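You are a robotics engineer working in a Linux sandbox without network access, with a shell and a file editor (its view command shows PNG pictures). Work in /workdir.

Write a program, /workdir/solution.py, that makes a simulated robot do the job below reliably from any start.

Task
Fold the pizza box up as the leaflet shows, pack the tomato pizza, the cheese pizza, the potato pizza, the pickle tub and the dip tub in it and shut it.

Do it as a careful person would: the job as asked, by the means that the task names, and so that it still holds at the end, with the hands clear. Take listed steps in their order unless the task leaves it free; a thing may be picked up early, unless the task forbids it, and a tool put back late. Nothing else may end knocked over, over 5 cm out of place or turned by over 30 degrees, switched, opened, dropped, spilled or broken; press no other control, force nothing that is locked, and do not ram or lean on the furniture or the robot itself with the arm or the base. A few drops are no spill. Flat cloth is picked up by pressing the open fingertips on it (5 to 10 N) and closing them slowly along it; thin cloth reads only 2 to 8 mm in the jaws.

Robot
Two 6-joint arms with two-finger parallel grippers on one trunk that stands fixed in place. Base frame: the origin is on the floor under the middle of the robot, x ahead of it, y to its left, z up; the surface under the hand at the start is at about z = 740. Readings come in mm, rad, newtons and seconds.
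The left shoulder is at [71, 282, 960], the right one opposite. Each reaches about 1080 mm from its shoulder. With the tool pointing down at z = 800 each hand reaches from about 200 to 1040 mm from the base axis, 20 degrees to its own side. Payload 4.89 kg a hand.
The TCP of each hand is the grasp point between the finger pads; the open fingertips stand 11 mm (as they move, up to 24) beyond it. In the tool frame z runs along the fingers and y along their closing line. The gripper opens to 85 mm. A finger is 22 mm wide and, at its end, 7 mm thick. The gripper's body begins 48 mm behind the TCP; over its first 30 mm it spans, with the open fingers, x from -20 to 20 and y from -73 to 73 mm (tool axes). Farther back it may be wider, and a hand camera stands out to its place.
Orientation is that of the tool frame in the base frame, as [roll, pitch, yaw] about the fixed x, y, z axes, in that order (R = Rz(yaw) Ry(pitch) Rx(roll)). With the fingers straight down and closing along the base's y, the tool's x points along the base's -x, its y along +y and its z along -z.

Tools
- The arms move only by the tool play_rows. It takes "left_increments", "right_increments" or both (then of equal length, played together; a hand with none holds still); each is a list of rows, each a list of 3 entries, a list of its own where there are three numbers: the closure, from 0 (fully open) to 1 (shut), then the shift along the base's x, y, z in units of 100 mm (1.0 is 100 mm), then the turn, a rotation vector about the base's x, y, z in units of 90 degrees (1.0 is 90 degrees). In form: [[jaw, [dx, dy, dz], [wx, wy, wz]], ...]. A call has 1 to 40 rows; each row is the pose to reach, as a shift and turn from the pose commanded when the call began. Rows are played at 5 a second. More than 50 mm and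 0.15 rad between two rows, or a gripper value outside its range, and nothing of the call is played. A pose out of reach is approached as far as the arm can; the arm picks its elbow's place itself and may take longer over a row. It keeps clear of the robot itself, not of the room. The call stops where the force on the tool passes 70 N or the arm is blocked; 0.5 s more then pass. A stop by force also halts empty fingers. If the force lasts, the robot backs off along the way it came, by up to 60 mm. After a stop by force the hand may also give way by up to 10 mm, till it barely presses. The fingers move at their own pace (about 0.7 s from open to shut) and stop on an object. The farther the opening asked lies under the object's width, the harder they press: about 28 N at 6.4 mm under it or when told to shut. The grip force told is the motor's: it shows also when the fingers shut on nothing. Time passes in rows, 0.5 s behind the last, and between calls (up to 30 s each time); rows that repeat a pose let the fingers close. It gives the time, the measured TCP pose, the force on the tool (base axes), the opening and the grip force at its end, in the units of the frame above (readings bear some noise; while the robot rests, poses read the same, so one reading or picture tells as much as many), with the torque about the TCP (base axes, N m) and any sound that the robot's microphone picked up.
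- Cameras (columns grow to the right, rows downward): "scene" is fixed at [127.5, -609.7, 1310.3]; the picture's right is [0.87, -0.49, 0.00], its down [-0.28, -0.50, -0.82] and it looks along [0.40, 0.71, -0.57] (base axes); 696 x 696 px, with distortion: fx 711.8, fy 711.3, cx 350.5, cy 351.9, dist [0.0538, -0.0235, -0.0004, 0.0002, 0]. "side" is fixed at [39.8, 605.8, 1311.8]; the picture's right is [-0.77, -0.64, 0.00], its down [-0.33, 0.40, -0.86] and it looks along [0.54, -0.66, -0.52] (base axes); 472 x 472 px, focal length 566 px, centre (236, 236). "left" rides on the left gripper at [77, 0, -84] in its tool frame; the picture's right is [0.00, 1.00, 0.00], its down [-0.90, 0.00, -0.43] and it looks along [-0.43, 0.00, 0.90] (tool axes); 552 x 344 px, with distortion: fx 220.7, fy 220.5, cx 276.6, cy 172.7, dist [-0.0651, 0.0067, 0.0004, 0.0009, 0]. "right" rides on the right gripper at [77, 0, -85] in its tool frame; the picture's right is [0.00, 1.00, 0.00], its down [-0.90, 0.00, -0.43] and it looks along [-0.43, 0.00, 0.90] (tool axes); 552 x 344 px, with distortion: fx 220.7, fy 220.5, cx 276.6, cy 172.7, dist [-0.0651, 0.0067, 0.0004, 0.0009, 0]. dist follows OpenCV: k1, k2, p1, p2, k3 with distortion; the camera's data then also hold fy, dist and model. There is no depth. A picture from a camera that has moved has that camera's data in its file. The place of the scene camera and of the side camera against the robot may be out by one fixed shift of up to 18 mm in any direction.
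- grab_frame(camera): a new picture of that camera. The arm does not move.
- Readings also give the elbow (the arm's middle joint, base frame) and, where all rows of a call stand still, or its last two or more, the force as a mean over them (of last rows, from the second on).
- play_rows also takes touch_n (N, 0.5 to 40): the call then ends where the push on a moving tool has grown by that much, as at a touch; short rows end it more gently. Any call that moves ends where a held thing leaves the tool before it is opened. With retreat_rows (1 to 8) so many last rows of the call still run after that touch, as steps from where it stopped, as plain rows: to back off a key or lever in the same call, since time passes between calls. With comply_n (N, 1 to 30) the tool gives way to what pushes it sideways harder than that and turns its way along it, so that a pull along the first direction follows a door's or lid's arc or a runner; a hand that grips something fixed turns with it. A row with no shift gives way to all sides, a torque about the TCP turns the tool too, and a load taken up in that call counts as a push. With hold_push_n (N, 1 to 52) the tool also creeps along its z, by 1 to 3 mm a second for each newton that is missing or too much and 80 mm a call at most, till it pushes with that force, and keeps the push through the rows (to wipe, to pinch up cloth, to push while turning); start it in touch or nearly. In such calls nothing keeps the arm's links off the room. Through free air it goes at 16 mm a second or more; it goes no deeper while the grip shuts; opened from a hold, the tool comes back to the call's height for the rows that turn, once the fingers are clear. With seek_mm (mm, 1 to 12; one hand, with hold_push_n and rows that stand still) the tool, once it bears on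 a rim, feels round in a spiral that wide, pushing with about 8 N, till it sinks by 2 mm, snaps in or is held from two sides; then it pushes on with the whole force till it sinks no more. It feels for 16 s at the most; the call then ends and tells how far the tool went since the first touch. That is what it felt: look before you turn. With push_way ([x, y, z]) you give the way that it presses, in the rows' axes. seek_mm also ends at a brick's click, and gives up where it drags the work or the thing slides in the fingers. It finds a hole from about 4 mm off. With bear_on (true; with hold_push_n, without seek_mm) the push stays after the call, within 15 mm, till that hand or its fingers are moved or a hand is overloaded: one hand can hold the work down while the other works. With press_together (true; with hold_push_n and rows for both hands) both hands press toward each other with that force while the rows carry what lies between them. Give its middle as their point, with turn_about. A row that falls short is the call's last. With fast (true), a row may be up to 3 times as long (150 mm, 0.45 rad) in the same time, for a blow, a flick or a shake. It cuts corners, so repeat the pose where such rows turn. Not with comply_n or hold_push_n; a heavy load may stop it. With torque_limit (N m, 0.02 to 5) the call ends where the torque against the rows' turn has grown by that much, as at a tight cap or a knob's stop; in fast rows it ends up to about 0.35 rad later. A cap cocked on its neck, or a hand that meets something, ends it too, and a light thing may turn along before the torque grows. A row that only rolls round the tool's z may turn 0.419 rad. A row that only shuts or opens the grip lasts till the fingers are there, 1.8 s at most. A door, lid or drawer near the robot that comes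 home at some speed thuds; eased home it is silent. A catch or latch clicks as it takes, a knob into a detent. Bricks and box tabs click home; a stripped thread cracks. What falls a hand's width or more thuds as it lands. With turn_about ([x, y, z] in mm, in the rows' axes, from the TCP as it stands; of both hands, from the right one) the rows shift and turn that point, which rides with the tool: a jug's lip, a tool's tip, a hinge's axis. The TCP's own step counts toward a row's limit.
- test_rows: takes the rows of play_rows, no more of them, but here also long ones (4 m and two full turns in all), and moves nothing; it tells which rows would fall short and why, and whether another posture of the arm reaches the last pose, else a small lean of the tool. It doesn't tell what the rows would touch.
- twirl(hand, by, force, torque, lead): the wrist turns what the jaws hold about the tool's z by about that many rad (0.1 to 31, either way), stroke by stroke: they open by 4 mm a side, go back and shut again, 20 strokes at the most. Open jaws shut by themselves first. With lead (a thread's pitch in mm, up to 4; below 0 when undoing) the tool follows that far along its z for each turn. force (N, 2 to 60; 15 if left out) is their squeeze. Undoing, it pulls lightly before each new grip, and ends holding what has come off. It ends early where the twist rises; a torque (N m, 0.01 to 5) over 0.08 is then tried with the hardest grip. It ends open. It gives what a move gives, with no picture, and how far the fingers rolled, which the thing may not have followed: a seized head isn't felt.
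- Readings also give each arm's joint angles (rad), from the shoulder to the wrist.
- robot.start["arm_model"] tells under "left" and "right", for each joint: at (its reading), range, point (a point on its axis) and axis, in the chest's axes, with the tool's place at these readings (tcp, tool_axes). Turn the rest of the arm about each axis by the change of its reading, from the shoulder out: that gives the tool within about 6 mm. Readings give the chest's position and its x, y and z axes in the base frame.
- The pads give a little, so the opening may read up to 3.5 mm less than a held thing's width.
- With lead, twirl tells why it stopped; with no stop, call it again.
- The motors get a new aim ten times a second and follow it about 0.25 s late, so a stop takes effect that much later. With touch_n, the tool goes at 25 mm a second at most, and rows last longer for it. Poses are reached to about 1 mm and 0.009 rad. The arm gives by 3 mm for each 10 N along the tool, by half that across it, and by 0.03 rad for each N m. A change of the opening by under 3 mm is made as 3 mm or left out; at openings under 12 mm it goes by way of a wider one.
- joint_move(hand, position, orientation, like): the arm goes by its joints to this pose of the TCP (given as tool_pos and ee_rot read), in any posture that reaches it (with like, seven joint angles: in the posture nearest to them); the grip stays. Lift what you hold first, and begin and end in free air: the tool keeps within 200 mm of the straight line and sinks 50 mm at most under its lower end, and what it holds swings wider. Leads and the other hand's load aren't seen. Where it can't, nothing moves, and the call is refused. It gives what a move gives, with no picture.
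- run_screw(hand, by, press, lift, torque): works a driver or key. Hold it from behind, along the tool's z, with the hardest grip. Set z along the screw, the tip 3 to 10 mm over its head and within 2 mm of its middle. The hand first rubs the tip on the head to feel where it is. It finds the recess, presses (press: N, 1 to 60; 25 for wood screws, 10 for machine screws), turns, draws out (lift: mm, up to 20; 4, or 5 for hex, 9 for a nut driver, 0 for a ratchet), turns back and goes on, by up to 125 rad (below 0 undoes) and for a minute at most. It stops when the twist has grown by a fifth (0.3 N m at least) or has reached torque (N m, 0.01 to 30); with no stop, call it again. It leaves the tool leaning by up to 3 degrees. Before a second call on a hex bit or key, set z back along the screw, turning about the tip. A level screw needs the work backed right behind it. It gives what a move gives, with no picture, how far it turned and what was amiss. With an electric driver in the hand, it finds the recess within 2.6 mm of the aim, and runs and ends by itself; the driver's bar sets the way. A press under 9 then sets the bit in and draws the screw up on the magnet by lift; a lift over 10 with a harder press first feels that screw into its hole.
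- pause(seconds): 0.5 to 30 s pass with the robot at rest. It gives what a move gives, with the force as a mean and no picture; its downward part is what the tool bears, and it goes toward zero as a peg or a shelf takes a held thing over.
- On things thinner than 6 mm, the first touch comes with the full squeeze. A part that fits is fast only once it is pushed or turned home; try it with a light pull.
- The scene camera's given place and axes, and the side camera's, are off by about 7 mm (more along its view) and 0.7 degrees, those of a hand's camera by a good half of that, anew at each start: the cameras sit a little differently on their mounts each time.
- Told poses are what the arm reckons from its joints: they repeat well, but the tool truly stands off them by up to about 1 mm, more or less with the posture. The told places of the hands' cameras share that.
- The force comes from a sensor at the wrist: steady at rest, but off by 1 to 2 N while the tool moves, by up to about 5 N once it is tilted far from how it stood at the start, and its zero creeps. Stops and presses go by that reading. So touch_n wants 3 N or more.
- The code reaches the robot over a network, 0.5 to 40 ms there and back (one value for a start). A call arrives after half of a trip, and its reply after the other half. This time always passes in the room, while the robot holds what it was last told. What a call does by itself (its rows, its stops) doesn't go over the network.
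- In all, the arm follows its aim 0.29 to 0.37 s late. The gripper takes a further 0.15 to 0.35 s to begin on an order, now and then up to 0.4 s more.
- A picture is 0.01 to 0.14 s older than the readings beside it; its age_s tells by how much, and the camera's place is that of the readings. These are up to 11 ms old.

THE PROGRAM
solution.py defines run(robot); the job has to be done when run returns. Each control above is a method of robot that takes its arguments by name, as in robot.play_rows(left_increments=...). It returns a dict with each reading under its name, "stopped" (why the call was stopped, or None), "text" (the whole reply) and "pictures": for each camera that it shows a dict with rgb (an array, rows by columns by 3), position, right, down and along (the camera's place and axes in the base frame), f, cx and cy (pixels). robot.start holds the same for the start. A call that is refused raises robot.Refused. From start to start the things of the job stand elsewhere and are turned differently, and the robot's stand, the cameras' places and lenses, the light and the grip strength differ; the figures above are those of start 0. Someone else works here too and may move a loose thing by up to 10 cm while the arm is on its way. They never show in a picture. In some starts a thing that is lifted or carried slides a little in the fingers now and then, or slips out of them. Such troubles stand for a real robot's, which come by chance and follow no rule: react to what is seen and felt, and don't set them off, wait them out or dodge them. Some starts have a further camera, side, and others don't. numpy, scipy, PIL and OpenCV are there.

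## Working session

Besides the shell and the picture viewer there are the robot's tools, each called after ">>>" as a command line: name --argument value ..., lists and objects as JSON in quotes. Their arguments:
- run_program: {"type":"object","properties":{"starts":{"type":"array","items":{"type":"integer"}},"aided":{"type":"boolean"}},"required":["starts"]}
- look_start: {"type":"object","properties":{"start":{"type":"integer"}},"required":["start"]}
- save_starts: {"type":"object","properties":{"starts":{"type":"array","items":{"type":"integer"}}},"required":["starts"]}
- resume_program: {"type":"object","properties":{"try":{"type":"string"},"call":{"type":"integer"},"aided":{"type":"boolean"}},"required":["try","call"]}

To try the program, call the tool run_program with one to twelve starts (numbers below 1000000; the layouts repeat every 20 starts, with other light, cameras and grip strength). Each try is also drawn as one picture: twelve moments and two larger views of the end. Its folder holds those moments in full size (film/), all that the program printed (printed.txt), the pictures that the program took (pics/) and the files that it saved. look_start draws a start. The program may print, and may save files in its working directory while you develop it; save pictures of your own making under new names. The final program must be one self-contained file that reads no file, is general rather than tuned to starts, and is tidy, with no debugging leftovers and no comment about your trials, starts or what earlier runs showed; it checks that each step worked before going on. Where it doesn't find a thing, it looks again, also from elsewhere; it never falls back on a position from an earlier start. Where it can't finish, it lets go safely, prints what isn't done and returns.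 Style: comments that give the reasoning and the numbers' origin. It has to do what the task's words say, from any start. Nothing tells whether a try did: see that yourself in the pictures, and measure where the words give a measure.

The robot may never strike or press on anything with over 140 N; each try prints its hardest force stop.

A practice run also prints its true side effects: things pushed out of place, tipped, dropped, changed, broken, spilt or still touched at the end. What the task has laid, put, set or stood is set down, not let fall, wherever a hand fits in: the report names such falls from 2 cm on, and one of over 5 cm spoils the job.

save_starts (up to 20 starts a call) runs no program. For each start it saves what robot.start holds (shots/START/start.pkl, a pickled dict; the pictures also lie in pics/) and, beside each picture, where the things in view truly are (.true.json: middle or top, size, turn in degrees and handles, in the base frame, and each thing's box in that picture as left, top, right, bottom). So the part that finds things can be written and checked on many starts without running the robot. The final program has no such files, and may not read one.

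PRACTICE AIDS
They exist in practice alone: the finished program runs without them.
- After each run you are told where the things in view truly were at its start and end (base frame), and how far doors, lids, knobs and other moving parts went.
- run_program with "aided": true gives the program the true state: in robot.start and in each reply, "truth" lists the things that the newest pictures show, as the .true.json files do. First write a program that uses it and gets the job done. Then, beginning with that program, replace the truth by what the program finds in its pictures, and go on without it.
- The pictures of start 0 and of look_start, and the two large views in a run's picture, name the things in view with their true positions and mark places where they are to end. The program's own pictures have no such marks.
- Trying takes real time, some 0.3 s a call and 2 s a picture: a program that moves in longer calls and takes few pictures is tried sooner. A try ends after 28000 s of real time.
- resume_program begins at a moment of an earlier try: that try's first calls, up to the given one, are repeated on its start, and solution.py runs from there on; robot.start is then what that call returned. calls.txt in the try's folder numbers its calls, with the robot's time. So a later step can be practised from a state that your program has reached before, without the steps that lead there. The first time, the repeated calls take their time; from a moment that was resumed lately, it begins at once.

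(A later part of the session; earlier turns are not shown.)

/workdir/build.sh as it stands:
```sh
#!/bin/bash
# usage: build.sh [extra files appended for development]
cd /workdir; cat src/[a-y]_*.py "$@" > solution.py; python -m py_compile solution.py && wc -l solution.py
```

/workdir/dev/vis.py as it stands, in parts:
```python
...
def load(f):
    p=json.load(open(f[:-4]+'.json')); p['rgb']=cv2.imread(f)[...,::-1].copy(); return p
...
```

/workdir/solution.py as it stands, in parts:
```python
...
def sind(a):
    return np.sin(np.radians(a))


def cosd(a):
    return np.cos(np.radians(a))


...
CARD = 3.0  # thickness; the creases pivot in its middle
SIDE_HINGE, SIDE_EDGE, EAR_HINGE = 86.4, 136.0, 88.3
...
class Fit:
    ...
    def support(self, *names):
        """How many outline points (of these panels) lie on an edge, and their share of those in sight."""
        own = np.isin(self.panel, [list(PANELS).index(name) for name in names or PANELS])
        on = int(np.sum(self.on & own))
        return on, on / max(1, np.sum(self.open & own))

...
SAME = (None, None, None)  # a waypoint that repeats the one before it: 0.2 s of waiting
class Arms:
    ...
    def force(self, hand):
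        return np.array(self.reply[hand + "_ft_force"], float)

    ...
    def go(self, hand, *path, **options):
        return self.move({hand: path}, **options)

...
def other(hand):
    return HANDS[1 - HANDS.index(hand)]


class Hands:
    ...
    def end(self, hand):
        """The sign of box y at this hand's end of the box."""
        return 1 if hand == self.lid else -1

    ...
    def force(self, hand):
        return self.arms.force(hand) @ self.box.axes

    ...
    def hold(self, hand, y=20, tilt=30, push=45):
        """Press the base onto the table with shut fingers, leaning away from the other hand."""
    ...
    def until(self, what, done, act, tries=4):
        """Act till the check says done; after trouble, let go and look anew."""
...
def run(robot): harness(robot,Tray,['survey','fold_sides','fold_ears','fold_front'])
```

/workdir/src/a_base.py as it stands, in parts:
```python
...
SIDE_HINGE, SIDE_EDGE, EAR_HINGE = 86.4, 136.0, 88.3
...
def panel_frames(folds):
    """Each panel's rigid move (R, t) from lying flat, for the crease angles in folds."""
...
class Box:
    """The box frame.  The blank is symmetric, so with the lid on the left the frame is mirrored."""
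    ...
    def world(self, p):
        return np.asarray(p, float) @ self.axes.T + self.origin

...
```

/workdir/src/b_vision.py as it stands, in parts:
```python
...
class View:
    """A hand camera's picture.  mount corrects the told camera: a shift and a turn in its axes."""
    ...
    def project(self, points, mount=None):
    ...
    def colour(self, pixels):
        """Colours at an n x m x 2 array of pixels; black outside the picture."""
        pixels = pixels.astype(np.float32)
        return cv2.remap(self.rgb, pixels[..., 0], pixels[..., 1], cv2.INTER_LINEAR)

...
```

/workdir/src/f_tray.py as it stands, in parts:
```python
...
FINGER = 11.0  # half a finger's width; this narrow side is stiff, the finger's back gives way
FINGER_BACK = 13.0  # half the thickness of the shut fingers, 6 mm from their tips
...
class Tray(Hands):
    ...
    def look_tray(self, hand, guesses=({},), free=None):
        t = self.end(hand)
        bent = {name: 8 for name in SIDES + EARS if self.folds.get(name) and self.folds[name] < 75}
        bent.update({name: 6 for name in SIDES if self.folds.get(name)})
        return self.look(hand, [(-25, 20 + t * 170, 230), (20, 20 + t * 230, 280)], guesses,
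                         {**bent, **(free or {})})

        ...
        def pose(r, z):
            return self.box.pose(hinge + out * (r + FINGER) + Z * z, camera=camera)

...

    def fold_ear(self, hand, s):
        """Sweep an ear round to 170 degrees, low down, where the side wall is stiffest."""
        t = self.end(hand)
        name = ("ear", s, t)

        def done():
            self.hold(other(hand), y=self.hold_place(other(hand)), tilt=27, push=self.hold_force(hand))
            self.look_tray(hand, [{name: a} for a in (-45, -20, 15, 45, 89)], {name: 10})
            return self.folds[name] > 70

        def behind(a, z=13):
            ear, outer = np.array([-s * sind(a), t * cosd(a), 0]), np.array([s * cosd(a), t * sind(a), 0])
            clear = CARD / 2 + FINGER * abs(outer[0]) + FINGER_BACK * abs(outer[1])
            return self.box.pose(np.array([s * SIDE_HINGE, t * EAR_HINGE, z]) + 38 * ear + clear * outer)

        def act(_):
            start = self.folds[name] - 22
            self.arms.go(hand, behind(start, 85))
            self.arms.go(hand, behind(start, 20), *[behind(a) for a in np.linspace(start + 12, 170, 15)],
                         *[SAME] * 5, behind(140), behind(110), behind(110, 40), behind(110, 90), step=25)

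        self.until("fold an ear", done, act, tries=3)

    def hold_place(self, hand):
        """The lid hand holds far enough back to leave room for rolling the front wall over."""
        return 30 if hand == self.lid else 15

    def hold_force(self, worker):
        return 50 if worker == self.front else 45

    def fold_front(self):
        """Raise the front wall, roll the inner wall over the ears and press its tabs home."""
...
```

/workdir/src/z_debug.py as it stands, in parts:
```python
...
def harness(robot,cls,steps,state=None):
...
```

View /workdir/pics/v.png

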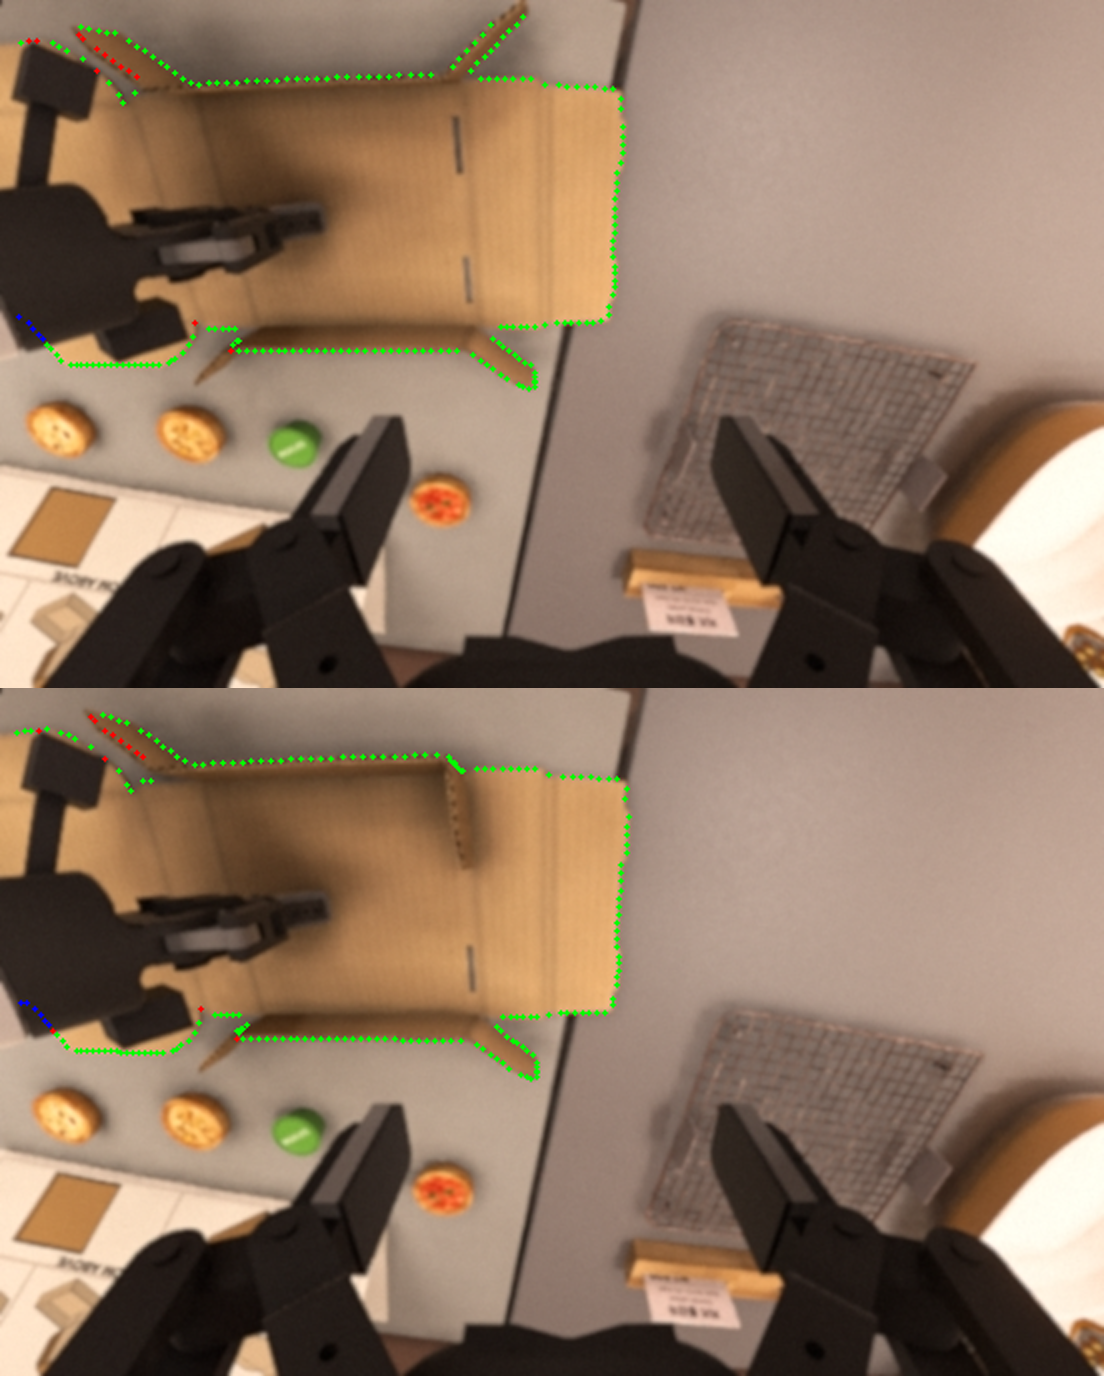

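```bash
cd /workdir && ls runs/047_start6/pics | head -40; cat runs/047_start6/calls.txt | sed -n 50,66p; cat > dev/ana.py <<'EOF'
"""helpers: load the program's library + a run's pictures"""
import sys,json,glob,pickle,base64,re
exec(''.join(open(f).read() for f in sorted(glob.glob('/workdir/src/[a-y]_*.py'))))
exec(open('/workdir/dev/vis.py').read())
np.set_printoptions(precision=2,suppress=True,linewidth=200)
def state(f): return pickle.loads(base64.b64decode(open(f).read().split('\n')[1]))
EOF
```

```text
000_left.json
000_left.png
000_right.json
000_right.png
000_scene.json
000_scene.png
000_side.json
000_side.png
002_left.json
002_left.png
003_right.json
003_right.png
006_left.json
006_left.png
007_right.json
007_right.png
009_left.json
009_left.png
010_right.json
010_right.png
013_left.json
013_left.png
014_right.json
014_right.png
020_left.json
020_left.png
040_left.json
040_left.png
043_left.json
043_left.png
064_left.json
064_left.png
067_left.json
067_left.png
072_left.json
072_left.png
077_left.json
077_left.png
082_left.json
082_left.png
50 101.4 s grab_frame
51 103.7 s play_rows
52 103.7 s grab_frame
53 106.3 s play_rows
54 112.8 s play_rows
55 114.4 s play_rows
56 114.4 s grab_frame
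57 116.8 s play_rows
58 123.2 s play_rows
59 124.9 s play_rows
60 124.9 s grab_frame
61 127.3 s play_rows
62 133.8 s play_rows
63 135.5 s play_rows
64 135.5 s grab_frame
```

```bash
cd /workdir && cat > /tmp/t.py <<'EOF'
exec(open('/workdir/dev/ana.py').read())
d=state('runs/047_start6/state_fold_ears.txt'); box=Box(*d['box'][0],mirror=d['box'][1]); folds=d['folds']; folds[('side',1)]=86
for k in ('067','072','077','082'):
    v=View(load(f'runs/047_start6/pics/{k}_left.png'),'left',d['mounts']['left'])
    name=('ear',1,-1)
    r,h=np.meshgrid(np.arange(22,50,3),np.arange(100,132,4)); P=np.stack([h,-(EAR_HINGE+r),0*r+1.5],-1)
    out=[]
    for a in range(30,131,5):
        R,t=panel_frames({**folds,name:a})[name]
        out.append(np.mean(v.colour(v.project(box.world(P@R.T+t)))[...,0]))
    print(k,np.round(out))
EOF
python /tmp/t.py
```

```text
067 [178. 178. 177. 178. 178. 176. 174. 171. 167. 161. 152. 131. 135. 161. 167. 166. 164. 161. 158. 154. 150.]
072 [191. 185. 179. 173. 166. 157. 145. 132. 120. 114. 115. 120. 122. 124. 123. 122. 122. 123. 123. 123. 123.]
077 [204. 200. 194. 188. 180. 170. 158. 144. 132. 122. 119. 124. 129. 132. 135. 133. 130. 129. 130. 131. 130.]
082 [207. 203. 197. 192. 184. 175. 163. 151. 137. 125. 119. 119. 124. 128. 132. 133. 131. 130. 130. 130. 130.]
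```

```bash
cd /workdir && python - <<'EOF'
import re
p='src/f_tray.py'; s=open(p).read()
old=s[s.index("    def fold_ear(self"):s.index("    def hold_place")]
new='''    def fold_ear(self, hand, s):
        """Sweep an ear round to 170 degrees, low down, where the side wall is stiffest."""
        t = self.end(hand)
        name, swept = ("ear", s, t), False

        def done():
            # From 45 degrees on it stands before card and has no outline; there the feel decides.
            self.hold(other(hand), y=self.hold_place(other(hand)), tilt=27, push=self.hold_force(hand))
            fit = self.look_tray(hand, [{name: a} for a in (45, -45, -20, 15)], {name: 10})
            if swept and (fit.support(name)[0] < 8 or self.folds[name] > 30):
                self.folds[name] = 88
            return self.folds[name] == 88

        def behind(a, z=13):
            ear, outer = np.array([-s * sind(a), t * cosd(a), 0]), np.array([s * cosd(a), t * sind(a), 0])
            clear = CARD / 2 + FINGER * abs(outer[0]) + FINGER_BACK * abs(outer[1])
            return self.box.pose(np.array([s * SIDE_HINGE, t * EAR_HINGE, z]) + 38 * ear + clear * outer)

        def act(_):
            nonlocal swept
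            start = min(self.folds[name], 30) - 22
            self.arms.go(hand, behind(start, 85))
            zero = self.force(hand)
            self.arms.go(hand, behind(start, 20), *[behind(a) for a in np.linspace(start + 12, 170, 15)],
                         *[SAME] * 3, step=25)
            swept = np.linalg.norm((self.force(hand) - zero)[:2]) > 2
            self.arms.go(hand, behind(140), behind(110), behind(110, 40), behind(110, 90), step=25)

        self.until("fold an ear", done, act, tries=3)

'''
s=s.replace(old,new)
s=s.replace("[(-25, 20 + t * 170, 230), (20, 20 + t * 230, 280)]","[(-10, 20 + t * 170, 230), (20, 20 + t * 230, 280)]")
open(p,'w').write(s)
EOF
cat > resume.sh <<'EOF'
#!/bin/bash
# usage: resume.sh RUNDIR STATE CLASS step,step   -> builds solution.py, prints the call number
cd /workdir; f=runs/$1/state_$2.txt
echo "def run(robot): harness(robot,$3,'$4'.split(','),'$(sed -n 2p $f)')" > dev/r_resume.py
./build.sh src/z_debug.py dev/r_resume.py; echo call $(sed -n 1p $f)
EOF
cat > fresh.sh <<'EOF'
#!/bin/bash
cd /workdir; echo "def run(robot): harness(robot,$1,'$2'.split(','))" > dev/r_fresh.py
./build.sh src/z_debug.py dev/r_fresh.py
EOF
chmod +x resume.sh fresh.sh; ./resume.sh 047_start6 fold_ears Tray fold_ears,fold_front
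```

```text
953 solution.py
call 50
```

>>> resume_program --try "047_start6" --call 50 --aided true

```text
start 6: the program ran to its end; ended at 135 s after 17 calls; force stops 0; side effects: pz box is still touched; picture: runs/048_start6/film.png
truly, at the start (base frame, mm): pizza box middle [509.0, 21.0, 741.0], turned -170.0 degrees; tomato pizza middle [765.0, 108.0, 750.0], turned 124.0 degrees; pizza box inside top [510.0, 20.0, 743.0], turned -170.0 degrees; cheese pizza middle [728.0, -128.0, 750.0], turned 83.0 degrees; potato pizza middle [749.0, -263.0, 750.0], turned 123.0 degrees; pickle tub middle [718.0, -27.0, 750.0], turned 129.0 degrees; dip tub middle [611.0, -397.0, 750.0], turned 17.0 degrees; pizza box lid flap middle [566.0, -308.0, 741.0], turned to 0.0 degrees (shut 90.0, open 0.0); pizza box front wall middle [490.0, 136.0, 741.0], turned to -0.0 degrees (shut 90.0, open 0.0); pizza box left front ear middle [599.0, 156.0, 741.0], turned to -0.0 degrees (shut 90.0, open 0.0); small croquette middle [520.0, -515.0, 759.0], turned -90.0 degrees; pizza box wall top middle [485.0, 164.0, 741.0], turned to -0.0 degrees (shut 90.0, open 0.0); pizza box inner wall middle [480.0, 191.0, 741.0], turned to 0.0 degrees (shut 90.0, open 0.0); pizza box left side middle [619.0, 40.0, 741.0], turned to 0.0 degrees (shut 90.0, open 0.0); pizza box lid middle [548.0, -203.0, 741.0], turned to 0.0 degrees (shut 90.0, open 0.0); chicken bite middle [442.0, -510.0, 758.0], turned -90.0 degrees
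truly, at the end (base frame, mm): pizza box middle [510.0, 21.0, 741.0], turned -170.0 degrees; tomato pizza middle [765.0, 108.0, 750.0], turned 124.0 degrees; pizza box inside top [510.0, 20.0, 743.0], turned -170.0 degrees; cheese pizza middle [728.0, -128.0, 750.0], turned 83.0 degrees; potato pizza middle [749.0, -263.0, 750.0], turned 123.0 degrees; pickle tub middle [718.0, -27.0, 750.0], turned 129.0 degrees; dip tub middle [611.0, -397.0, 750.0], turned 17.0 degrees; pizza box back wall middle [529.0, -93.0, 742.0], turned to 0.4 degrees (shut 90.0, open 0.0); pizza box left side middle [594.0, 35.0, 766.0], turned to 92.9 degrees (shut 90.0, open 0.0); pizza box right side middle [423.0, 7.0, 766.0], turned to 86.5 degrees (shut 90.0, open 0.0); pizza box left back ear middle [629.0, -70.0, 767.0], turned to -38.4 degrees (shut 90.0, open 0.0); pizza box right back ear middle [424.0, -104.0, 765.0], turned to -39.7 degrees (shut 90.0, open 0.0); pizza box right front ear middle [437.0, 96.0, 768.0], turned to 94.2 degrees (shut 90.0, open 0.0); pizza box front wall middle [490.0, 136.0, 741.0], turned to -0.0 degrees (shut 90.0, open 0.0); pizza box left front ear middle [593.0, 148.0, 767.0], turned to -38.4 degrees (shut 90.0, open 0.0); pizza box wall top middle [486.0, 163.0, 742.0], turned to 0.4 degrees (shut 90.0, open 0.0)
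truly, parts that move: pizza box lid flap turns from 90 (shut) to 0 (open) degrees: 0 at the start, 0 to 0 on the way, 0 at the end; pizza box front wall turns from 90 (shut) to 0 (open) degrees: -0 at the start, -0 to -0 on the way, -0 at the end; pizza box left front ear turns from 90 (shut) to 0 (open) degrees: -0 at the start, -70.4 to -0 on the way, -38.4 at the end; pizza box wall top turns from 90 (shut) to 0 (open) degrees: -0 at the start, -0 to 0.4 on the way, 0.4 at the end; pizza box inner wall turns from 90 (shut) to 0 (open) degrees: 0 at the start, 0 to 0 on the way, -0 at the end; pizza box left side turns from 90 (shut) to 0 (open) degrees: 0 at the start, 0 to 158.3 on the way, 92.9 at the end; pizza box lid turns from 90 (shut) to 0 (open) degrees: 0 at the start, 0 to 0 on the way, 0 at the end; pizza box right lid wing turns from 90 (shut) to 0 (open) degrees: 0 at the start, 0 to 0 on the way, 0 at the end
FAILED in fold_ears could not fold an ear
```

```bash
cd /workdir && cat runs/048_start6/log.txt
```

```text
50 101 STEP fold_ears
51 102   look l [ -10.  -149.8  230.3] F[-0.1  0.3 -0.6] w85.0/0.0 hold [-2.6  0.8 46.1] 
52 102 SEE [509.2  22.1 190. ] err [-0.8  1.1 -0. ] n=208 0.92 sN=90/93 eNf=-41/-40 eNb=-38/-40 sF=90/93 eFf=-40/-38 eFb=-30/-38
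53 105   fold_ear l [128.5 -89.5  84.4] F[-0.3  0.5  0.5] w0.0/20.5 hold [-3.   0.5 45.2] 
54 110   fold_ear l [ 65.2 -53.5  13.1] F[-0.5  0.1 -0.1] w0.0/20.3 hold [-2.9  1.3 45.6] 
55 111   fold_ear l [ 45.3 -92.2  89.7] F[-0.3 -0.1 -0.6] w0.0/20.2 hold [-3.4  1.6 45.2] 
56 113   look l [  -9.9 -150.5  230.8] F[0.  0.2 0.8] w85.0/0.1 hold [-2.9  1.2 45.7] 
57 113 SEE [509.4  22.  189.9] err [-0.6  1.  -0.1] n=200 0.90 sN=84/87 eNf=45/88 eNb=-38/-40 sF=90/93 eFf=-41/-38 eFb=-30/-38
58 116   fold_ear l [  95.5 -127.9   84. ] F[-1.   0.4  0.3] w0.0/20.5 hold [-3.2  1.1 45.9] 
59 120   fold_ear l [ 64.7 -53.5  12.4] F[-1.   0.9  0.3] w0.0/19.8 hold [-3.1  0.9 45.6] 
60 122   fold_ear l [ 44.8 -91.8  89.2] F[-0.7  0.4 -0.4] w0.0/20.6 hold [-3.1  1.3 45.2] 
61 124   look l [  -9.8 -149.8  229.3] F[-0.2  0.2  0.3] w85.0/0.0 hold [-2.9  1.2 45.8] 
62 124 SEE [509.4  22.1 189.8] err [-0.6  1.1 -0.2] n=198 0.91 sN=84/87 eNf=45/92 eNb=-38/-40 sF=90/93 eFf=-41/-38 eFb=-30/-38
63 126   fold_ear l [  94.9 -127.3   84.7] F[-0.2  0.   0.1] w0.0/18.1 hold [-2.8  0.9 45.8] 
64 131   fold_ear l [ 64.3 -53.5  13.1] F[-1.4  0.9 -0.2] w0.0/18.4 hold [-2.6  1.2 45.6] 
65 133   fold_ear l [ 44.3 -92.   89.6] F[0.  0.2 0.2] w0.0/18.1 hold [-2.5  1.  45.9] 
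66 135   look l [ -10.2 -150.   229.6] F[0.1 0.3 0.1] w85.0/0.1 hold [-2.3  1.2 46.1] 
67 135 SEE [509.2  22.  189.8] err [-0.8  1.  -0.2] n=197 0.90 sN=83/86 eNf=45/94 eNb=-38/-40 sF=90/93 eFf=-41/-38 eFb=-31/-38
67 135 FAILED could not fold an ear
```

```bash
cd /workdir && python - <<'EOF'
p='src/f_tray.py'; s=open(p).read()
s=s.replace("            # From 45 degrees on it stands before card and has no outline; there the feel decides.\n","            # An ear that is in stands before card, and so shows no outline against the table.\n")
s=s.replace('''            zero = self.force(hand)
            self.arms.go(hand, behind(start, 20), *[behind(a) for a in np.linspace(start + 12, 170, 15)],
                         *[SAME] * 3, step=25)
            swept = np.linalg.norm((self.force(hand) - zero)[:2]) > 2
            self.arms.go(hand, behind(140), behind(110), behind(110, 40), behind(110, 90), step=25)
''','''            self.arms.go(hand, behind(start, 20), *[behind(a) for a in np.linspace(start + 12, 170, 15)],
                         *[SAME] * 5, behind(140), behind(110), behind(110, 40), behind(110, 90), step=25)
            swept = True
''')
open(p,'w').write(s)
EOF
./resume.sh 047_start6 fold_ears Tray fold_ears,fold_front
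```

```text
951 solution.py
call 50
```

>>> resume_program --try "047_start6" --call 50 --aided true

```text
start 6: the program ran to its end; ended at 354 s after 123 calls; force stops 1, the hardest at 70 N; side effects: pz box is still touched; picture: runs/049_start6/film.png
truly, at the start (base frame, mm): pizza box middle [509.0, 21.0, 741.0], turned -170.0 degrees; tomato pizza middle [765.0, 108.0, 750.0], turned 124.0 degrees; pizza box inside top [510.0, 20.0, 743.0], turned -170.0 degrees; cheese pizza middle [728.0, -128.0, 750.0], turned 83.0 degrees; potato pizza middle [749.0, -263.0, 750.0], turned 123.0 degrees; pickle tub middle [718.0, -27.0, 750.0], turned 129.0 degrees; dip tub middle [611.0, -397.0, 750.0], turned 17.0 degrees; pizza box lid flap middle [566.0, -308.0, 741.0], turned to 0.0 degrees (shut 90.0, open 0.0); pizza box front wall middle [490.0, 136.0, 741.0], turned to -0.0 degrees (shut 90.0, open 0.0); pizza box left front ear middle [599.0, 156.0, 741.0], turned to -0.0 degrees (shut 90.0, open 0.0); small croquette middle [520.0, -515.0, 759.0], turned -90.0 degrees; pizza box wall top middle [485.0, 164.0, 741.0], turned to -0.0 degrees (shut 90.0, open 0.0); pizza box inner wall middle [480.0, 191.0, 741.0], turned to 0.0 degrees (shut 90.0, open 0.0); pizza box left side middle [619.0, 40.0, 741.0], turned to 0.0 degrees (shut 90.0, open 0.0); pizza box lid middle [548.0, -203.0, 741.0], turned to 0.0 degrees (shut 90.0, open 0.0); chicken bite middle [442.0, -510.0, 758.0], turned -90.0 degrees
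truly, at the end (base frame, mm): pizza box middle [506.0, 33.0, 741.0], turned -169.0 degrees; tomato pizza middle [765.0, 108.0, 750.0], turned 124.0 degrees; pizza box inside top [506.0, 31.0, 743.0], turned -169.0 degrees; cheese pizza middle [728.0, -128.0, 750.0], turned 83.0 degrees; potato pizza middle [749.0, -263.0, 750.0], turned 123.0 degrees; pickle tub middle [718.0, -27.0, 750.0], turned 129.0 degrees; dip tub middle [611.0, -397.0, 750.0], turned 17.0 degrees; pizza box back wall middle [528.0, -81.0, 742.0], turned to 0.5 degrees (shut 90.0, open 0.0); pizza box right back ear middle [466.0, -67.0, 765.0], turned to 85.4 degrees (shut 90.0, open 0.0); pizza box left back ear middle [580.0, -45.0, 765.0], turned to 85.8 degrees (shut 90.0, open 0.0); pizza box right side middle [422.0, 17.0, 766.0], turned to 91.9 degrees (shut 90.0, open 0.0); pizza box left side middle [590.0, 49.0, 766.0], turned to 91.9 degrees (shut 90.0, open 0.0); pizza box right front ear middle [434.0, 110.0, 765.0], turned to 88.5 degrees (shut 90.0, open 0.0); pizza box left front ear middle [545.0, 131.0, 765.0], turned to 88.5 degrees (shut 90.0, open 0.0); pizza box front wall middle [486.0, 140.0, 759.0], turned to 46.4 degrees (shut 90.0, open 0.0); pizza box inner wall middle [485.0, 143.0, 801.0], turned to 73.4 degrees (shut 90.0, open 0.0)
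truly, parts that move: pizza box lid flap turns from 90 (shut) to 0 (open) degrees: 0 at the start, 0 to 0 on the way, 0 at the end; pizza box front wall turns from 90 (shut) to 0 (open) degrees: -0 at the start, -0 to 90.8 on the way, 46.4 at the end; pizza box left front ear turns from 90 (shut) to 0 (open) degrees: -0 at the start, -38.4 to 97 on the way, 88.5 at the end; pizza box wall top turns from 90 (shut) to 0 (open) degrees: -0 at the start, -0 to 36.1 on the way, 13.2 at the end; pizza box inner wall turns from 90 (shut) to 0 (open) degrees: 0 at the start, 0 to 132.3 on the way, 73.4 at the end; pizza box left side turns from 90 (shut) to 0 (open) degrees: 0 at the start, 0 to 92.9 on the way, 91.9 at the end; pizza box lid turns from 90 (shut) to 0 (open) degrees: 0 at the start, -0.2 to 0 on the way, 0 at the end; pizza box back wall turns from 90 (shut) to 0 (open) degrees: 0.3 at the start, 0 to 0.9 on the way, 0.5 at the end
While trying to lock the front wall: a move stopped: stopped in row 3 (right hand): the force on the tool passed its limit at 70 N (the readings are from after the stop); the commanded pose is now the measured one.
FAILED in fold_front could not lock the front wall
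```

```bash
cd /workdir && grep -n "" runs/049_start6/log.txt | cut -d: -f2- | awk '/STEP fold_front/{p=1} p||/SEE/' | cut -c1-200 | head -75
```

```text
52 102 SEE [509.6  22.  189.9] err [-0.4  1.  -0.1] n=204 0.92 sN=90/93 eNf=-41/-40 eNb=-38/-40 sF=90/93 eFf=-40/-38 eFb=-30/-38
56 113 SEE [509.6  22.1 189.9] err [-0.4  1.1 -0.1] n=199 0.92 sN=84/87 eNf=45/86 eNb=-38/-40 sF=90/93 eFf=-41/-38 eFb=-30/-38
58 115 SEE [509.6  22.2 189.9] err [-0.4  1.2 -0.1] n=190 0.91 sN=84/87 eNf=88/86 eNb=-38/-40 sF=91/93 eFf=-41/-38 eFb=-30/-38
62 126 SEE [509.   21.8 189.9] err [-1.   0.8 -0.1] n=177 0.89 sN=84/87 eNf=88/86 eNb=-38/-40 sF=84/87 eFf=48/86 eFb=-35/-38
68 137 SEE [507.8  20.4 189.8] err [-0.2  0.4 -0.2] n=238 1.00 sN=84/87 eNf=88/86 eNb=-41/? sF=84/87 eFf=88/86 eFb=-40/-38
72 148 SEE [508.5  19.1 189.9] err [ 0.5 -0.9 -0.1] n=223 0.99 sN=84/88 eNf=88/86 eNb=17/86 sF=84/87 eFf=88/86 eFb=-40/?
74 149 SEE [508.2  20.2 189.9] err [ 0.2  0.2 -0.1] n=225 1.00 sN=84/88 eNf=88/86 eNb=88/86 sF=84/87 eFf=88/86 eFb=-40/?
78 160 SEE [508.7  19.9 189.8] err [ 0.7 -0.1 -0.2] n=219 0.99 sN=84/88 eNf=88/86 eNb=88/86 sF=85/87 eFf=88/86 eFb=52/86
78 160 STEP fold_front
79 162   brace l [ -1.9 -15.6   2.9] F[ 3.2  1.9 43.5] w0.0/15.6  
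80 163   brace l [ -1.8 -15.7   2.9] F[-0.8 -0.8 45.1] w0.0/14.9  
81 164   release l [  2.9 -17.7  24. ] F[-0.2  0.3 -0.5] w0.0/15.6  
82 166   withdraw l [  -0.1 -208.8  200.6] F[-1.3  0.6  0.6] w0.0/15.3  
83 169   hold r [-0.5 29.5  7.4] F[-1.4  0.  -0.1] w0.0/20.2  
84 171   hold r [-0.8 29.3  2.7] F[12.9  2.3 49.7] w0.0/20.1  
85 174   look l [ -10.7 -149.6  230.2] F[-0.8  0.2  0.3] w85.0/0.1 hold [12.9  2.3 49.8] 
86 174 SEE [507.1  21.  190.2] err [ 0.1 -0.   0.2] n=164 0.95 front=1/0 sN=84/87 eNf=88/86 eNb=88/86 sF=84/87 eFf=88/86 eFb=88/86
87 177   brace r [-2.5 30.6  2.8] F[-1.8  7.4 49. ] w0.0/19.7  
88 180   start_fold l [  -0.  -191.6   30.3] F[-0.8  1.3  0.4] w0.0/20.2 hold [ 0.4  7.1 49.6] 
89 182   start_fold l [  -0.3 -211.4    4.4] F[-0.5  1.3  0.9] w0.0/20.4 hold [-0.3  7.3 49. ] 
90 184   start_fold l [   0.6 -211.5    0. ] F[-0.  -0.1  0.9] w0.0/20.6 hold [-0.5  6.7 48.3] touch
91 185   start_fold l [  -1.2 -209.5    0.4] F[-0.5  0.5  0.1] w0.0/19.8 hold [ 0.4  6.9 49.2] 
92 187   start_fold l [  -1.1 -205.5    0.5] F[-0.1 -0.9  0.2] w0.0/20.1 hold [ 0.   7.  49.2] touch
93 188   start_fold l [  -0.1 -205.2    0. ] F[ -1.5 -22.2   0.9] w0.0/15.2 hold [ 0.5  7.8 49. ] 
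94 189   start_fold l [  -0.1 -205.     0. ] F[ -1.1 -18.3   0.2] w0.0/14.4 hold [ 0.3  8.3 49.3] 
95 191   start_fold l [  -0.2 -179.3   38.2] F[-0.9 -3.4  2.1] w0.0/15.2 hold [ 0.2  7.8 48.9] 
96 192   start_fold l [   0.3 -209.    44.8] F[-0.9  1.   0.5] w0.0/20.4 hold [ 0.4  8.  48.9] 
97 193   brace r [-2.4 30.5  2.7] F[-1.4  1.6 48.5] w0.0/19.9  
98 197   fold_front l [  0.2 -78.9  91.4] F[-1.2 -1.1  1.5] w0.0/14.8 hold [ 0.1  1.3 49.1] 
99 200   fold_front l [  0.1 -53.7  39.1] F[-0.3  1.3  4.5] w0.0/15.7 hold [ 0.2  1.4 48.8] 
100 202   brace r [-2.4 30.7  2.8] F[ -3.9 -10.3  50. ] w0.0/20.1  
101 205   fold_front l [  1.8 -71.3   5.1] F[ -1.1  28.3 -12.3] w0.0/15.3 hold [  1.1 -23.1  49.9] 
102 206   fold_front l [  1.7 -66.4   8.7] F[-1.7  3.9  0.3] w0.0/15.0 hold [ 1.8 -0.2  7.1] ! stopped in row 3 (right hand): the force on the tool passed its limit at 70 N (the readings are from afte
103 208   let_go r [-2.7 27.4  7.4] F[-0.2  0.6  2.1] w31.2/0.1  
104 209   let_go r [-0.6 50.5 42. ] F[-0.9 -0.  -1.6] w30.0/0.1  
105 210   let_go r [ -0.9  50.6 226.6] F[-0.5  1.  -1.5] w30.0/0.0  
106 213   withdraw r [ -0.2 329.3 280.7] F[ 0.2 -0.1  0. ] w0.0/20.8  
107 214   let_go l [  0.9 -59.9  51.9] F[-0.8  0.5  0.7] w0.0/20.4  
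108 216   let_go l [  2.1 -59.9 230.2] F[-1.3  0.9  0.6] w0.0/20.3  
109 219   withdraw l [  -0.5 -209.8  279.7] F[-0.7  1.   0.5] w0.0/20.0  
110 222   hold r [ 0.1 29.2  8.2] F[-0.7 -0.5  0. ] w0.0/20.8  
111 224   hold r [-0.1 29.5  2.9] F[12.9  0.7 50. ] w0.0/19.8  
112 227   look l [ -10.2 -150.2  230.2] F[-1.2  0.3  0.2] w85.0/0.1 hold [13.1  1.6 50.7] 
113 227 SEE [504.8  34.3 191. ] err [-0.2 -0.7 -0. ] n=176 0.92 front=44/50 top=46/? inner=45/74 sN=87/90 eNf=88/87 eNb=88/86 sF=88/90 eFf=88/87 eFb=88/86
114 232   fold_front l [  -0.1 -122.   137.7] F[-0.7 -0.1  1. ] w0.0/18.8 hold [11.3  0.8 49.7] 
115 237   fold_front l [ -0.7 -57.4  48.2] F[-0.4 -2.6  7.1] w0.0/14.7 hold [10.1  0.3 49.1] 
116 238   fold_front l [ -0.4 -53.4  44.5] F[ 2.1  0.7 16.9] w0.0/15.3 hold [ 9.9  0.7 49.5] 
117 239   brace r [-0.6 43.2  2.6] F[ -2.1 -11.   47.7] w0.0/19.9  
118 243   fold_front l [ -0.5 -79.4  10.8] F[-1.3  1.6 -0.3] w0.0/18.8 hold [  0.3 -10.2  48.7] 
119 244   fold_front l [  0.1 -62.1  74.4] F[-0.8  0.5  0.4] w0.0/18.5 hold [ 0.1 -9.5 48.7] 
120 245   brace r [-0.4 43.2  2.8] F[ 0.8 -2.  49.6] w0.0/19.7  
121 246   seat_tabs l [ -0.4 -80.3  58.2] F[-1.4  0.5  0.8] w0.0/18.5 hold [ 1.5 -1.2 49.5] 
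122 249   seat_tabs l [  0.  -80.2  15. ] F[-1.3 -0.3  0.5] w0.0/18.3 hold [ 1.  -1.1 49.8] 
123 250   seat_tabs l [ -0.2 -80.5  49.8] F[-0.2  0.4  0.1] w0.0/18.3 hold [ 1.2 -1.7 49.4] 
124 253   look l [  -9.9 -149.5  230.2] F[-1.2  0.3 -0.4] w85.0/0.2 hold [ 1.1 -1.1 48.7] 
125 253 SEE [505.5  34.9 191. ] err [ 0.5 -0.1  0. ] n=168 0.95 front=40/46 top=47/? inner=45/74 sN=88/92 eNf=88/88 eNb=88/86 sF=90/92 eFf=88/88 eFb=88/86
126 258   fold_front l [   0.1 -125.   136.2] F[0.2 0.5 0.3] w0.0/17.6 hold [ 1.  -1.1 49.1] 
127 262   fold_front l [ -0.9 -58.5  47.9] F[-0.6 -2.9  9.7] w0.0/15.5 hold [ 0.7 -0.8 49.3] 
128 264   fold_front l [ -1.  -55.5  46.4] F[ 0.9 -6.3 24.2] w0.0/15.1 hold [ 0.4 -1.1 48.8] 
129 265   brace r [ 0.5 43.9  2.8] F[ -1.1 -10.9  50.1] w0.0/20.4  
130 268   fold_front l [  0.  -79.9  10. ] F[-0.6  1.5  0.3] w0.0/17.8 hold [ 0.4 -9.9 51.5] 
131 270   fold_front l [ -0.2 -61.9  74.9] F[-0.7  0.8  0.2] w0.0/17.8 hold [-0.1 -9.2 51.4] 
132 271   brace r [ 0.1 44.3  2.7] F[ 0.  -2.  49.9] w0.0/19.9  
133 272   seat_tabs l [ -0.3 -80.   57.7] F[-0.6  0.1  0.6] w0.0/17.3 hold [ 1.3 -1.5 50.3] 
134 274   seat_tabs l [  0.  -80.7  19.9] F[-0.5  1.2  1. ] w0.0/18.1 hold [ 0.8 -1.6 49.9] 
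135 275   seat_tabs l [  0.1 -80.3  54.8] F[-0.7  0.  -0.4] w0.0/17.8 hold [ 0.9 -1.6 49.7] 
136 279   look l [ -10.  -149.5  230.2] F[-0.4  0.7  0.4] w85.0/0.0 hold [ 0.6 -1.7 49.9] 
137 279 SEE [505.7  34.6 191. ] err [-0.3 -0.4  0. ] n=153 0.94 front=41/47 top=46/? inner=45/73 sN=88/92 eNf=88/88 eNb=88/85 sF=89/92 eFf=88/88 eFb=88/86
138 283   fold_front l [  -0.2 -125.5  136.9] F[-1.   0.4  0. ] w0.0/19.3 hold [ 0.8 -1.6 49.6] 
139 288   fold_front l [ -0.9 -58.7  48.1] F[ 0.  -1.   8.7] w0.0/15.3 hold [ 0.4 -1.4 49.8] 
140 289   fold_front l [ -0.9 -56.1  46.6] F[ 1.6 -6.3 25. ] w0.0/15.1 hold [-0.4 -1.3 49.5] 
141 290   brace r [ 0.2 44.4  2.7] F[ -1.8 -11.2  50.8] w0.0/20.3  
142 294   fold_front l [ -0.  -80.1  10.8] F[-1.5  1.4  0.1] w0.0/18.9 hold [  0.2 -10.   51.3] 
143 295   fold_front l [  0.6 -62.4  74.9] F[-1.   0.4  0. ] w0.0/19.1 hold [ 0.1 -9.  51.1] 
144 296   brace r [ 0.2 44.7  2.7] F[ 0.6 -1.4 52. ] w0.0/20.2  
```

```bash
cd /workdir && for r in 017 018 019 021 022; do echo == $r; cut -c1-210 runs/${r}_start6/printed.txt | head -24; done; cat dev/steps2.py
```

```text
== 017
  load 100.8 0.1 n 5.9 fz 11.0 r 99.5 up 1.9
  load 100.8 0.1 n 1.3 fz 5.2 r 96.7 up 2.7
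  load 100.8 0.1 n 1.6 fz 3.6 r 95.0 up 2.5
  lifted 0.2 [ 0.5 -0.2  1.4]
  load 100.3 0.0 n 6.4 fz 13.2 r 99.3 up 2.0
  load 100.3 0.0 n 1.6 fz 4.2 r 96.9 up 2.6
  load 100.3 0.0 n 1.0 fz 2.7 r 94.8 up 2.8
  lifted -0.3 [0.2 0.3 0.7]
  load 101.1 -0.2 n 5.4 fz 10.2 r 99.6 up 2.1
  load 101.1 -0.2 n 3.2 fz 7.1 r 97.4 up 3.0
  load 101.1 -0.2 n 1.5 fz 2.7 r 94.9 up 3.0
  lifted 0.7 [-0.2 -0.7  0. ]
  load 100.8 0.0 n 5.8 fz 9.3 r 99.3 up 2.0
  load 100.8 0.0 n 3.8 fz 6.2 r 97.6 up 2.5
  load 100.8 0.0 n 1.4 fz 2.6 r 94.9 up 2.7
  lifted 0.0 [ 0.1 -0.   0.1]
Traceback (most recent call last):
  File "solution.py", line 173, in run
    front(j)
    ~~~~~^^^
== 018
  load 103.1 0.1 n 12.2 fz 2.0 r 103.0 up 0.1
  load 103.1 0.1 n 9.1 fz 1.8 r 102.9 up 0.0
  lifted 0.6 [ 0.8 -0.6 -0.5]
  load 102.9 0.0 n 13.0 fz 2.0 r 102.7 up 0.1
  load 102.9 0.0 n 7.6 fz 1.5 r 102.6 up 0.0
  load 102.9 0.0 n 11.7 fz 1.7 r 102.6 up 0.1
  lifted 0.6 [-0.3 -0.6 -0.3]
Traceback (most recent call last):
  File "solution.py", line 173, in run
    front(j)
    ~~~~~^^^
  File "solution.py", line 149, in front
    de=s.lift(h,(0,-91.6,0),(0,-1,0),104.4,N=10,top=65,rows=7,cam=(0,-1,0),tries=2)
  File "solution.py", line 121, in lift
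    raise Stop('lift')
<run_path>.Stop: lift
== 019
  load 103.2 0.0 n 9.0 fz 3.2 r 103.1 up 0.0
  load 103.2 0.0 n 7.4 fz 1.2 r 103.1 up 0.0
   a 1 [103.2   1.5] 6.9 0.5 lbear=88 lside=75 rbear=88 rfear=87 rside=76 box [508.0, 21.0, 741.0]-170.0
   a 2 [103.1   3.4] 6.6 0.2 fwall=2 lbear=88 lside=75 rbear=88 rfear=87 rside=76 box [508.0, 21.0, 741.0]-170.0
   a 4 [102.9   7. ] 6.4 0.6 fwall=3 lbear=88 lside=75 rbear=88 rfear=87 rside=76 wtop=1 box [508.0, 21.0, 741.0]-170.0
   a 7 [102.3  11.9] 6.4 -0.5 fwall=4 iwall=2 lbear=88 lside=75 rbear=88 rfear=87 rside=76 wtop=2 box [508.0, 21.0, 741.0]-170.0
   a 10 [101.3  17.5] 6.0 0.6 fwall=6 iwall=3 lbear=88 lside=75 rbear=88 rfear=87 rside=76 wtop=4 box [508.0, 21.0, 741.0]-170.0
   a 14 [99.8 24.1] 6.9 0.5 fwall=8 iwall=6 lbear=88 lside=75 rbear=88 rfear=87 rside=76 wtop=7 box [508.0, 21.0, 741.0]-170.0
   a 19 [97.3 32.6] 5.3 -0.9 fwall=11 iwall=7 lbear=88 lside=75 rbear=88 rfear=87 rside=76 wtop=8 box [508.0, 21.0, 741.0]-170.0
   a 25 [91.8 42.6] -0.4 -0.1 lbear=88 lside=75 rbear=88 rfear=87 rside=76 box [508.0, 21.0, 741.0]-170.0
   a 32 [86.  53.6] 0.1 -0.2 lbear=88 lside=75 rbear=88 rfear=87 rside=76 box [508.0, 21.0, 741.0]-170.0
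   a 40 [77.5 65.1] 0.4 0.2 lbear=88 lside=75 rbear=88 rfear=87 rside=76 box [508.0, 21.0, 741.0]-170.0
  lifted 0.4 [ 0.4 -0.4  0.2]
Traceback (most recent call last):
  File "solution.py", line 173, in run
    j.lift(j.A,(0,-91.6,0),(0,-1,0),103,N=7,top=65,rows=0,cam=(0,-1,0),tries=1)
    ~~~~~~^^^^^^^^^^^^^^^^^^^^^^^^^^^^^^^^^^^^^^^^^^^^^^^^^^^^^^^^^^^^^^^^^^^^^
  File "solution.py", line 121, in lift
    raise Stop('lift')
<run_path>.Stop: lift
== 021
  load -0.4 -0.1 n 10.2 fz 1.8 r -0.7 up 0.1
  swung 8.3 [-8.3 -1.2 -0.3]
swung [ -91.6 -124.3   85.9] [-8.5 -1.5  0.1] fwall=66 iwall=4 lbear=88 lfear=89 lside=75 rbear=88 rside=76 wtop=6 box [508.0, 22.0, 741.0]-170.0 37
lifted [   0.3 -245.1   54.6] [-0.2  0.7  0. ] iwall=1 lbear=88 lfear=89 lside=75 rbear=88 rfear=87 rside=76 wtop=1 box [508.0, 22.0, 741.0]-170.0 48
up [   0.8 -131.2   88.6] [ 0.2 -1.2  0. ] fwall=85 iwall=5 lbear=88 lside=75 rbear=88 rfear=88 rside=76 wtop=6 box [508.0, 22.0, 741.0]-170.0 56
roll 60 [  0.1 -90.1  75.4] [-1.5 -0.2  5.6] fwall=95 iwall=13 lbear=88 lfear=113 lside=74 rbear=88 rfear=117 wtop=31 box [508.0, 22.0, 741.0]-170.0 62
50.3
roll 100 [ -0.2 -81.5  53.6] [0.  2.4 6.8] fwall=90 iwall=13 lbear=88 lfear=117 lside=80 rbear=88 rfear=116 wtop=67 box [508.0, 22.0, 741.0]-170.0 68
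61.2
roll 130 [ -0.3 -78.2  35.4] [-0.4  0.1  7.8] fwall=89 iwall=8 lbear=88 lfear=110 lside=84 rbear=88 rfear=108 wtop=75 box [508.0, 22.0, 741.0]-170.0 75
43.7
roll 160 [ -0.5 -80.4  25. ] [ 0.4  2.3 11.7] fwall=88 iwall=11 lbear=88 lfear=106 lside=85 rbear=88 rfear=104 wtop=76 box [508.0, 22.0, 741.0]-170.0 82
42.9
pinched [ -0.7 -87.5  19.1] [0.2 0.9 8.4] fwall=80 iwall=10 lbear=88 lfear=96 lside=89 rbear=88 rfear=93 wtop=91 box [508.0, 22.0, 741.0]-170.0 99
44.5 6.0
Traceback (most recent call last):
  File "solution.py", line 189, in run
    front(j)
    ~~~~~^^^
  File "solution.py", line 184, in front
== 022
  load -0.5 -0.1 n 7.6 fz 2.6 r -0.7 up 0.1
  load -0.5 -0.1 n 8.6 fz 2.7 r -0.9 up 0.1
  swung 8.1 [-8.1 -1.9 -0.8]
swung [ -91.8 -123.7   85.7] [-8.6 -1.9 -0.2] fwall=67 iwall=4 lbear=88 lfear=89 lside=75 rbear=88 rside=76 wtop=6 box [508.0, 22.0, 741.0]-170.0 46
SHORT left [ 0.3 -1.2 21. ]
roll [ -0.1 -49.6  57.3] [10.5 -7.1 53.7] fwall=102 iwall=20 lbear=88 lfear=142 lside=74 rbear=88 rfear=144 wtop=50 box [508.0, 22.0, 741.0]-170.0 75
rest [   0.2 -169.7  109. ] [-0.7  0.6  0.7] fwall=57 iwall=8 lbear=88 lfear=89 lside=73 rbear=88 rside=74 wtop=29 box [508.0, 22.0, 741.0]-170.0 96
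upright [ -0.3 -67.7  57.2] [ 1.2 -4.7  2. ] fwall=86 iwall=8 lbear=88 lfear=90 lside=73 rbear=88 rfear=90 wtop=28 box [509.0, 22.0, 741.0]-170.0 110
pinch 90 [ -0.4 -77.   40.3] [  0.6 -12.8   4.7] fwall=69 iwall=20 lbear=88 lfear=89 lside=73 rbear=88 rfear=87 wtop=62 box [509.0, 22.0, 741.0]-170.0 117
60.8 22.0
pinch 130 [ -0.5 -76.5  30.5] [-0.6 -1.2  7.9] fwall=71 iwall=57 lbear=88 lfear=94 lside=76 rbear=88 rfear=92 wtop=40 box [509.0, 22.0, 741.0]-170.0 126
51.9 21.7
pinch 165 [ -0.5 -83.6  23.6] [-0.5 -2.9  7.5] fwall=78 iwall=51 lbear=88 lfear=89 lside=77 rbear=88 rfear=87 wtop=29 box [509.0, 22.0, 741.0]-170.0 134
46.8 13.2
pinched [ -0.6 -88.5  21.4] [ 0.1 -3.9 14.4] fwall=72 iwall=53 lbear=88 lfear=89 lside=77 rbear=88 rfear=87 wtop=35 box [509.0, 22.0, 741.0]-170.0 153
46.8 13.1
STOP stopped in row 6 (left hand): the held thing left the tool; the commanded pose is now the measured one
free [ -0.4 -88.   95.3] [-0.6  0.1  0.4] fwall=57 iwall=27 lbear=88 lside=77 rbear=88 rfear=87 rside=77 wtop=27 box [509.0, 22.0, 741.0]-170.0 160
def chain(a1,a2,a3,rho):
    """point on the inner wall's outer face, (y,z)"""
    d=lambda A: np.array([-cosd(A),sind(A)]); A=a1+a2+a3
    return np.array([-91.6,1.5])+48.9*d(a1)+6.9*d(a1+a2)+rho*d(A)+1.5*np.array([-sind(A),-cosd(A)])
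def knee(k,rho,a1=90):
    a2=min(.85*k,88); return chain(a1,a2,k-a2,rho)
def front0(s):
    s.swing(s.A,-91.6,-184,82.5,9,70,40,10)
def front1(s,look=True):
    b,bx,h=s.b,s.bx,s.A
    at=lambda p: bx.pose((0,p[0],p[1]),cam=(0,-1,0))
    rise=lambda a: at(chain(a,0,0,47.2)-(11,np.interp(a,[70,90],[14,5])))
    p=rise(32)
    b.go(h,bx.pose((-110,-215,65)),(p[0]-bx.B@Y*18,p[1]),*[rise(a) for a in range(32,93,6)],step=20)
    def roll(k):
        a1=np.interp(k,[0,20,60,100,135],[91,91,82,82,90]); up=a1+k<180
        rho=43 if up else np.interp(k,[110,160],[21,32])
        return at(knee(k,rho,a1)-(11 if up else -11,0))
    for K in (range(8,49,8),range(56,89,8),range(96,129,8),range(136,161,8),range(164,185,4)):
        b.go(h,*[roll(k) for k in K],step=8)
        if look: s.rep('roll %d'%K[-1],h,'left','right')
    p=roll(184)
    b.go(h,(p[0]-bx.B@Y*6,),step=2); s.rep('push',h,'left','right')
    b.go(h,at((-55,22)),at((-60,90)),at((-100,130)),step=20); s.rep('free',h,'left','right','side')
```

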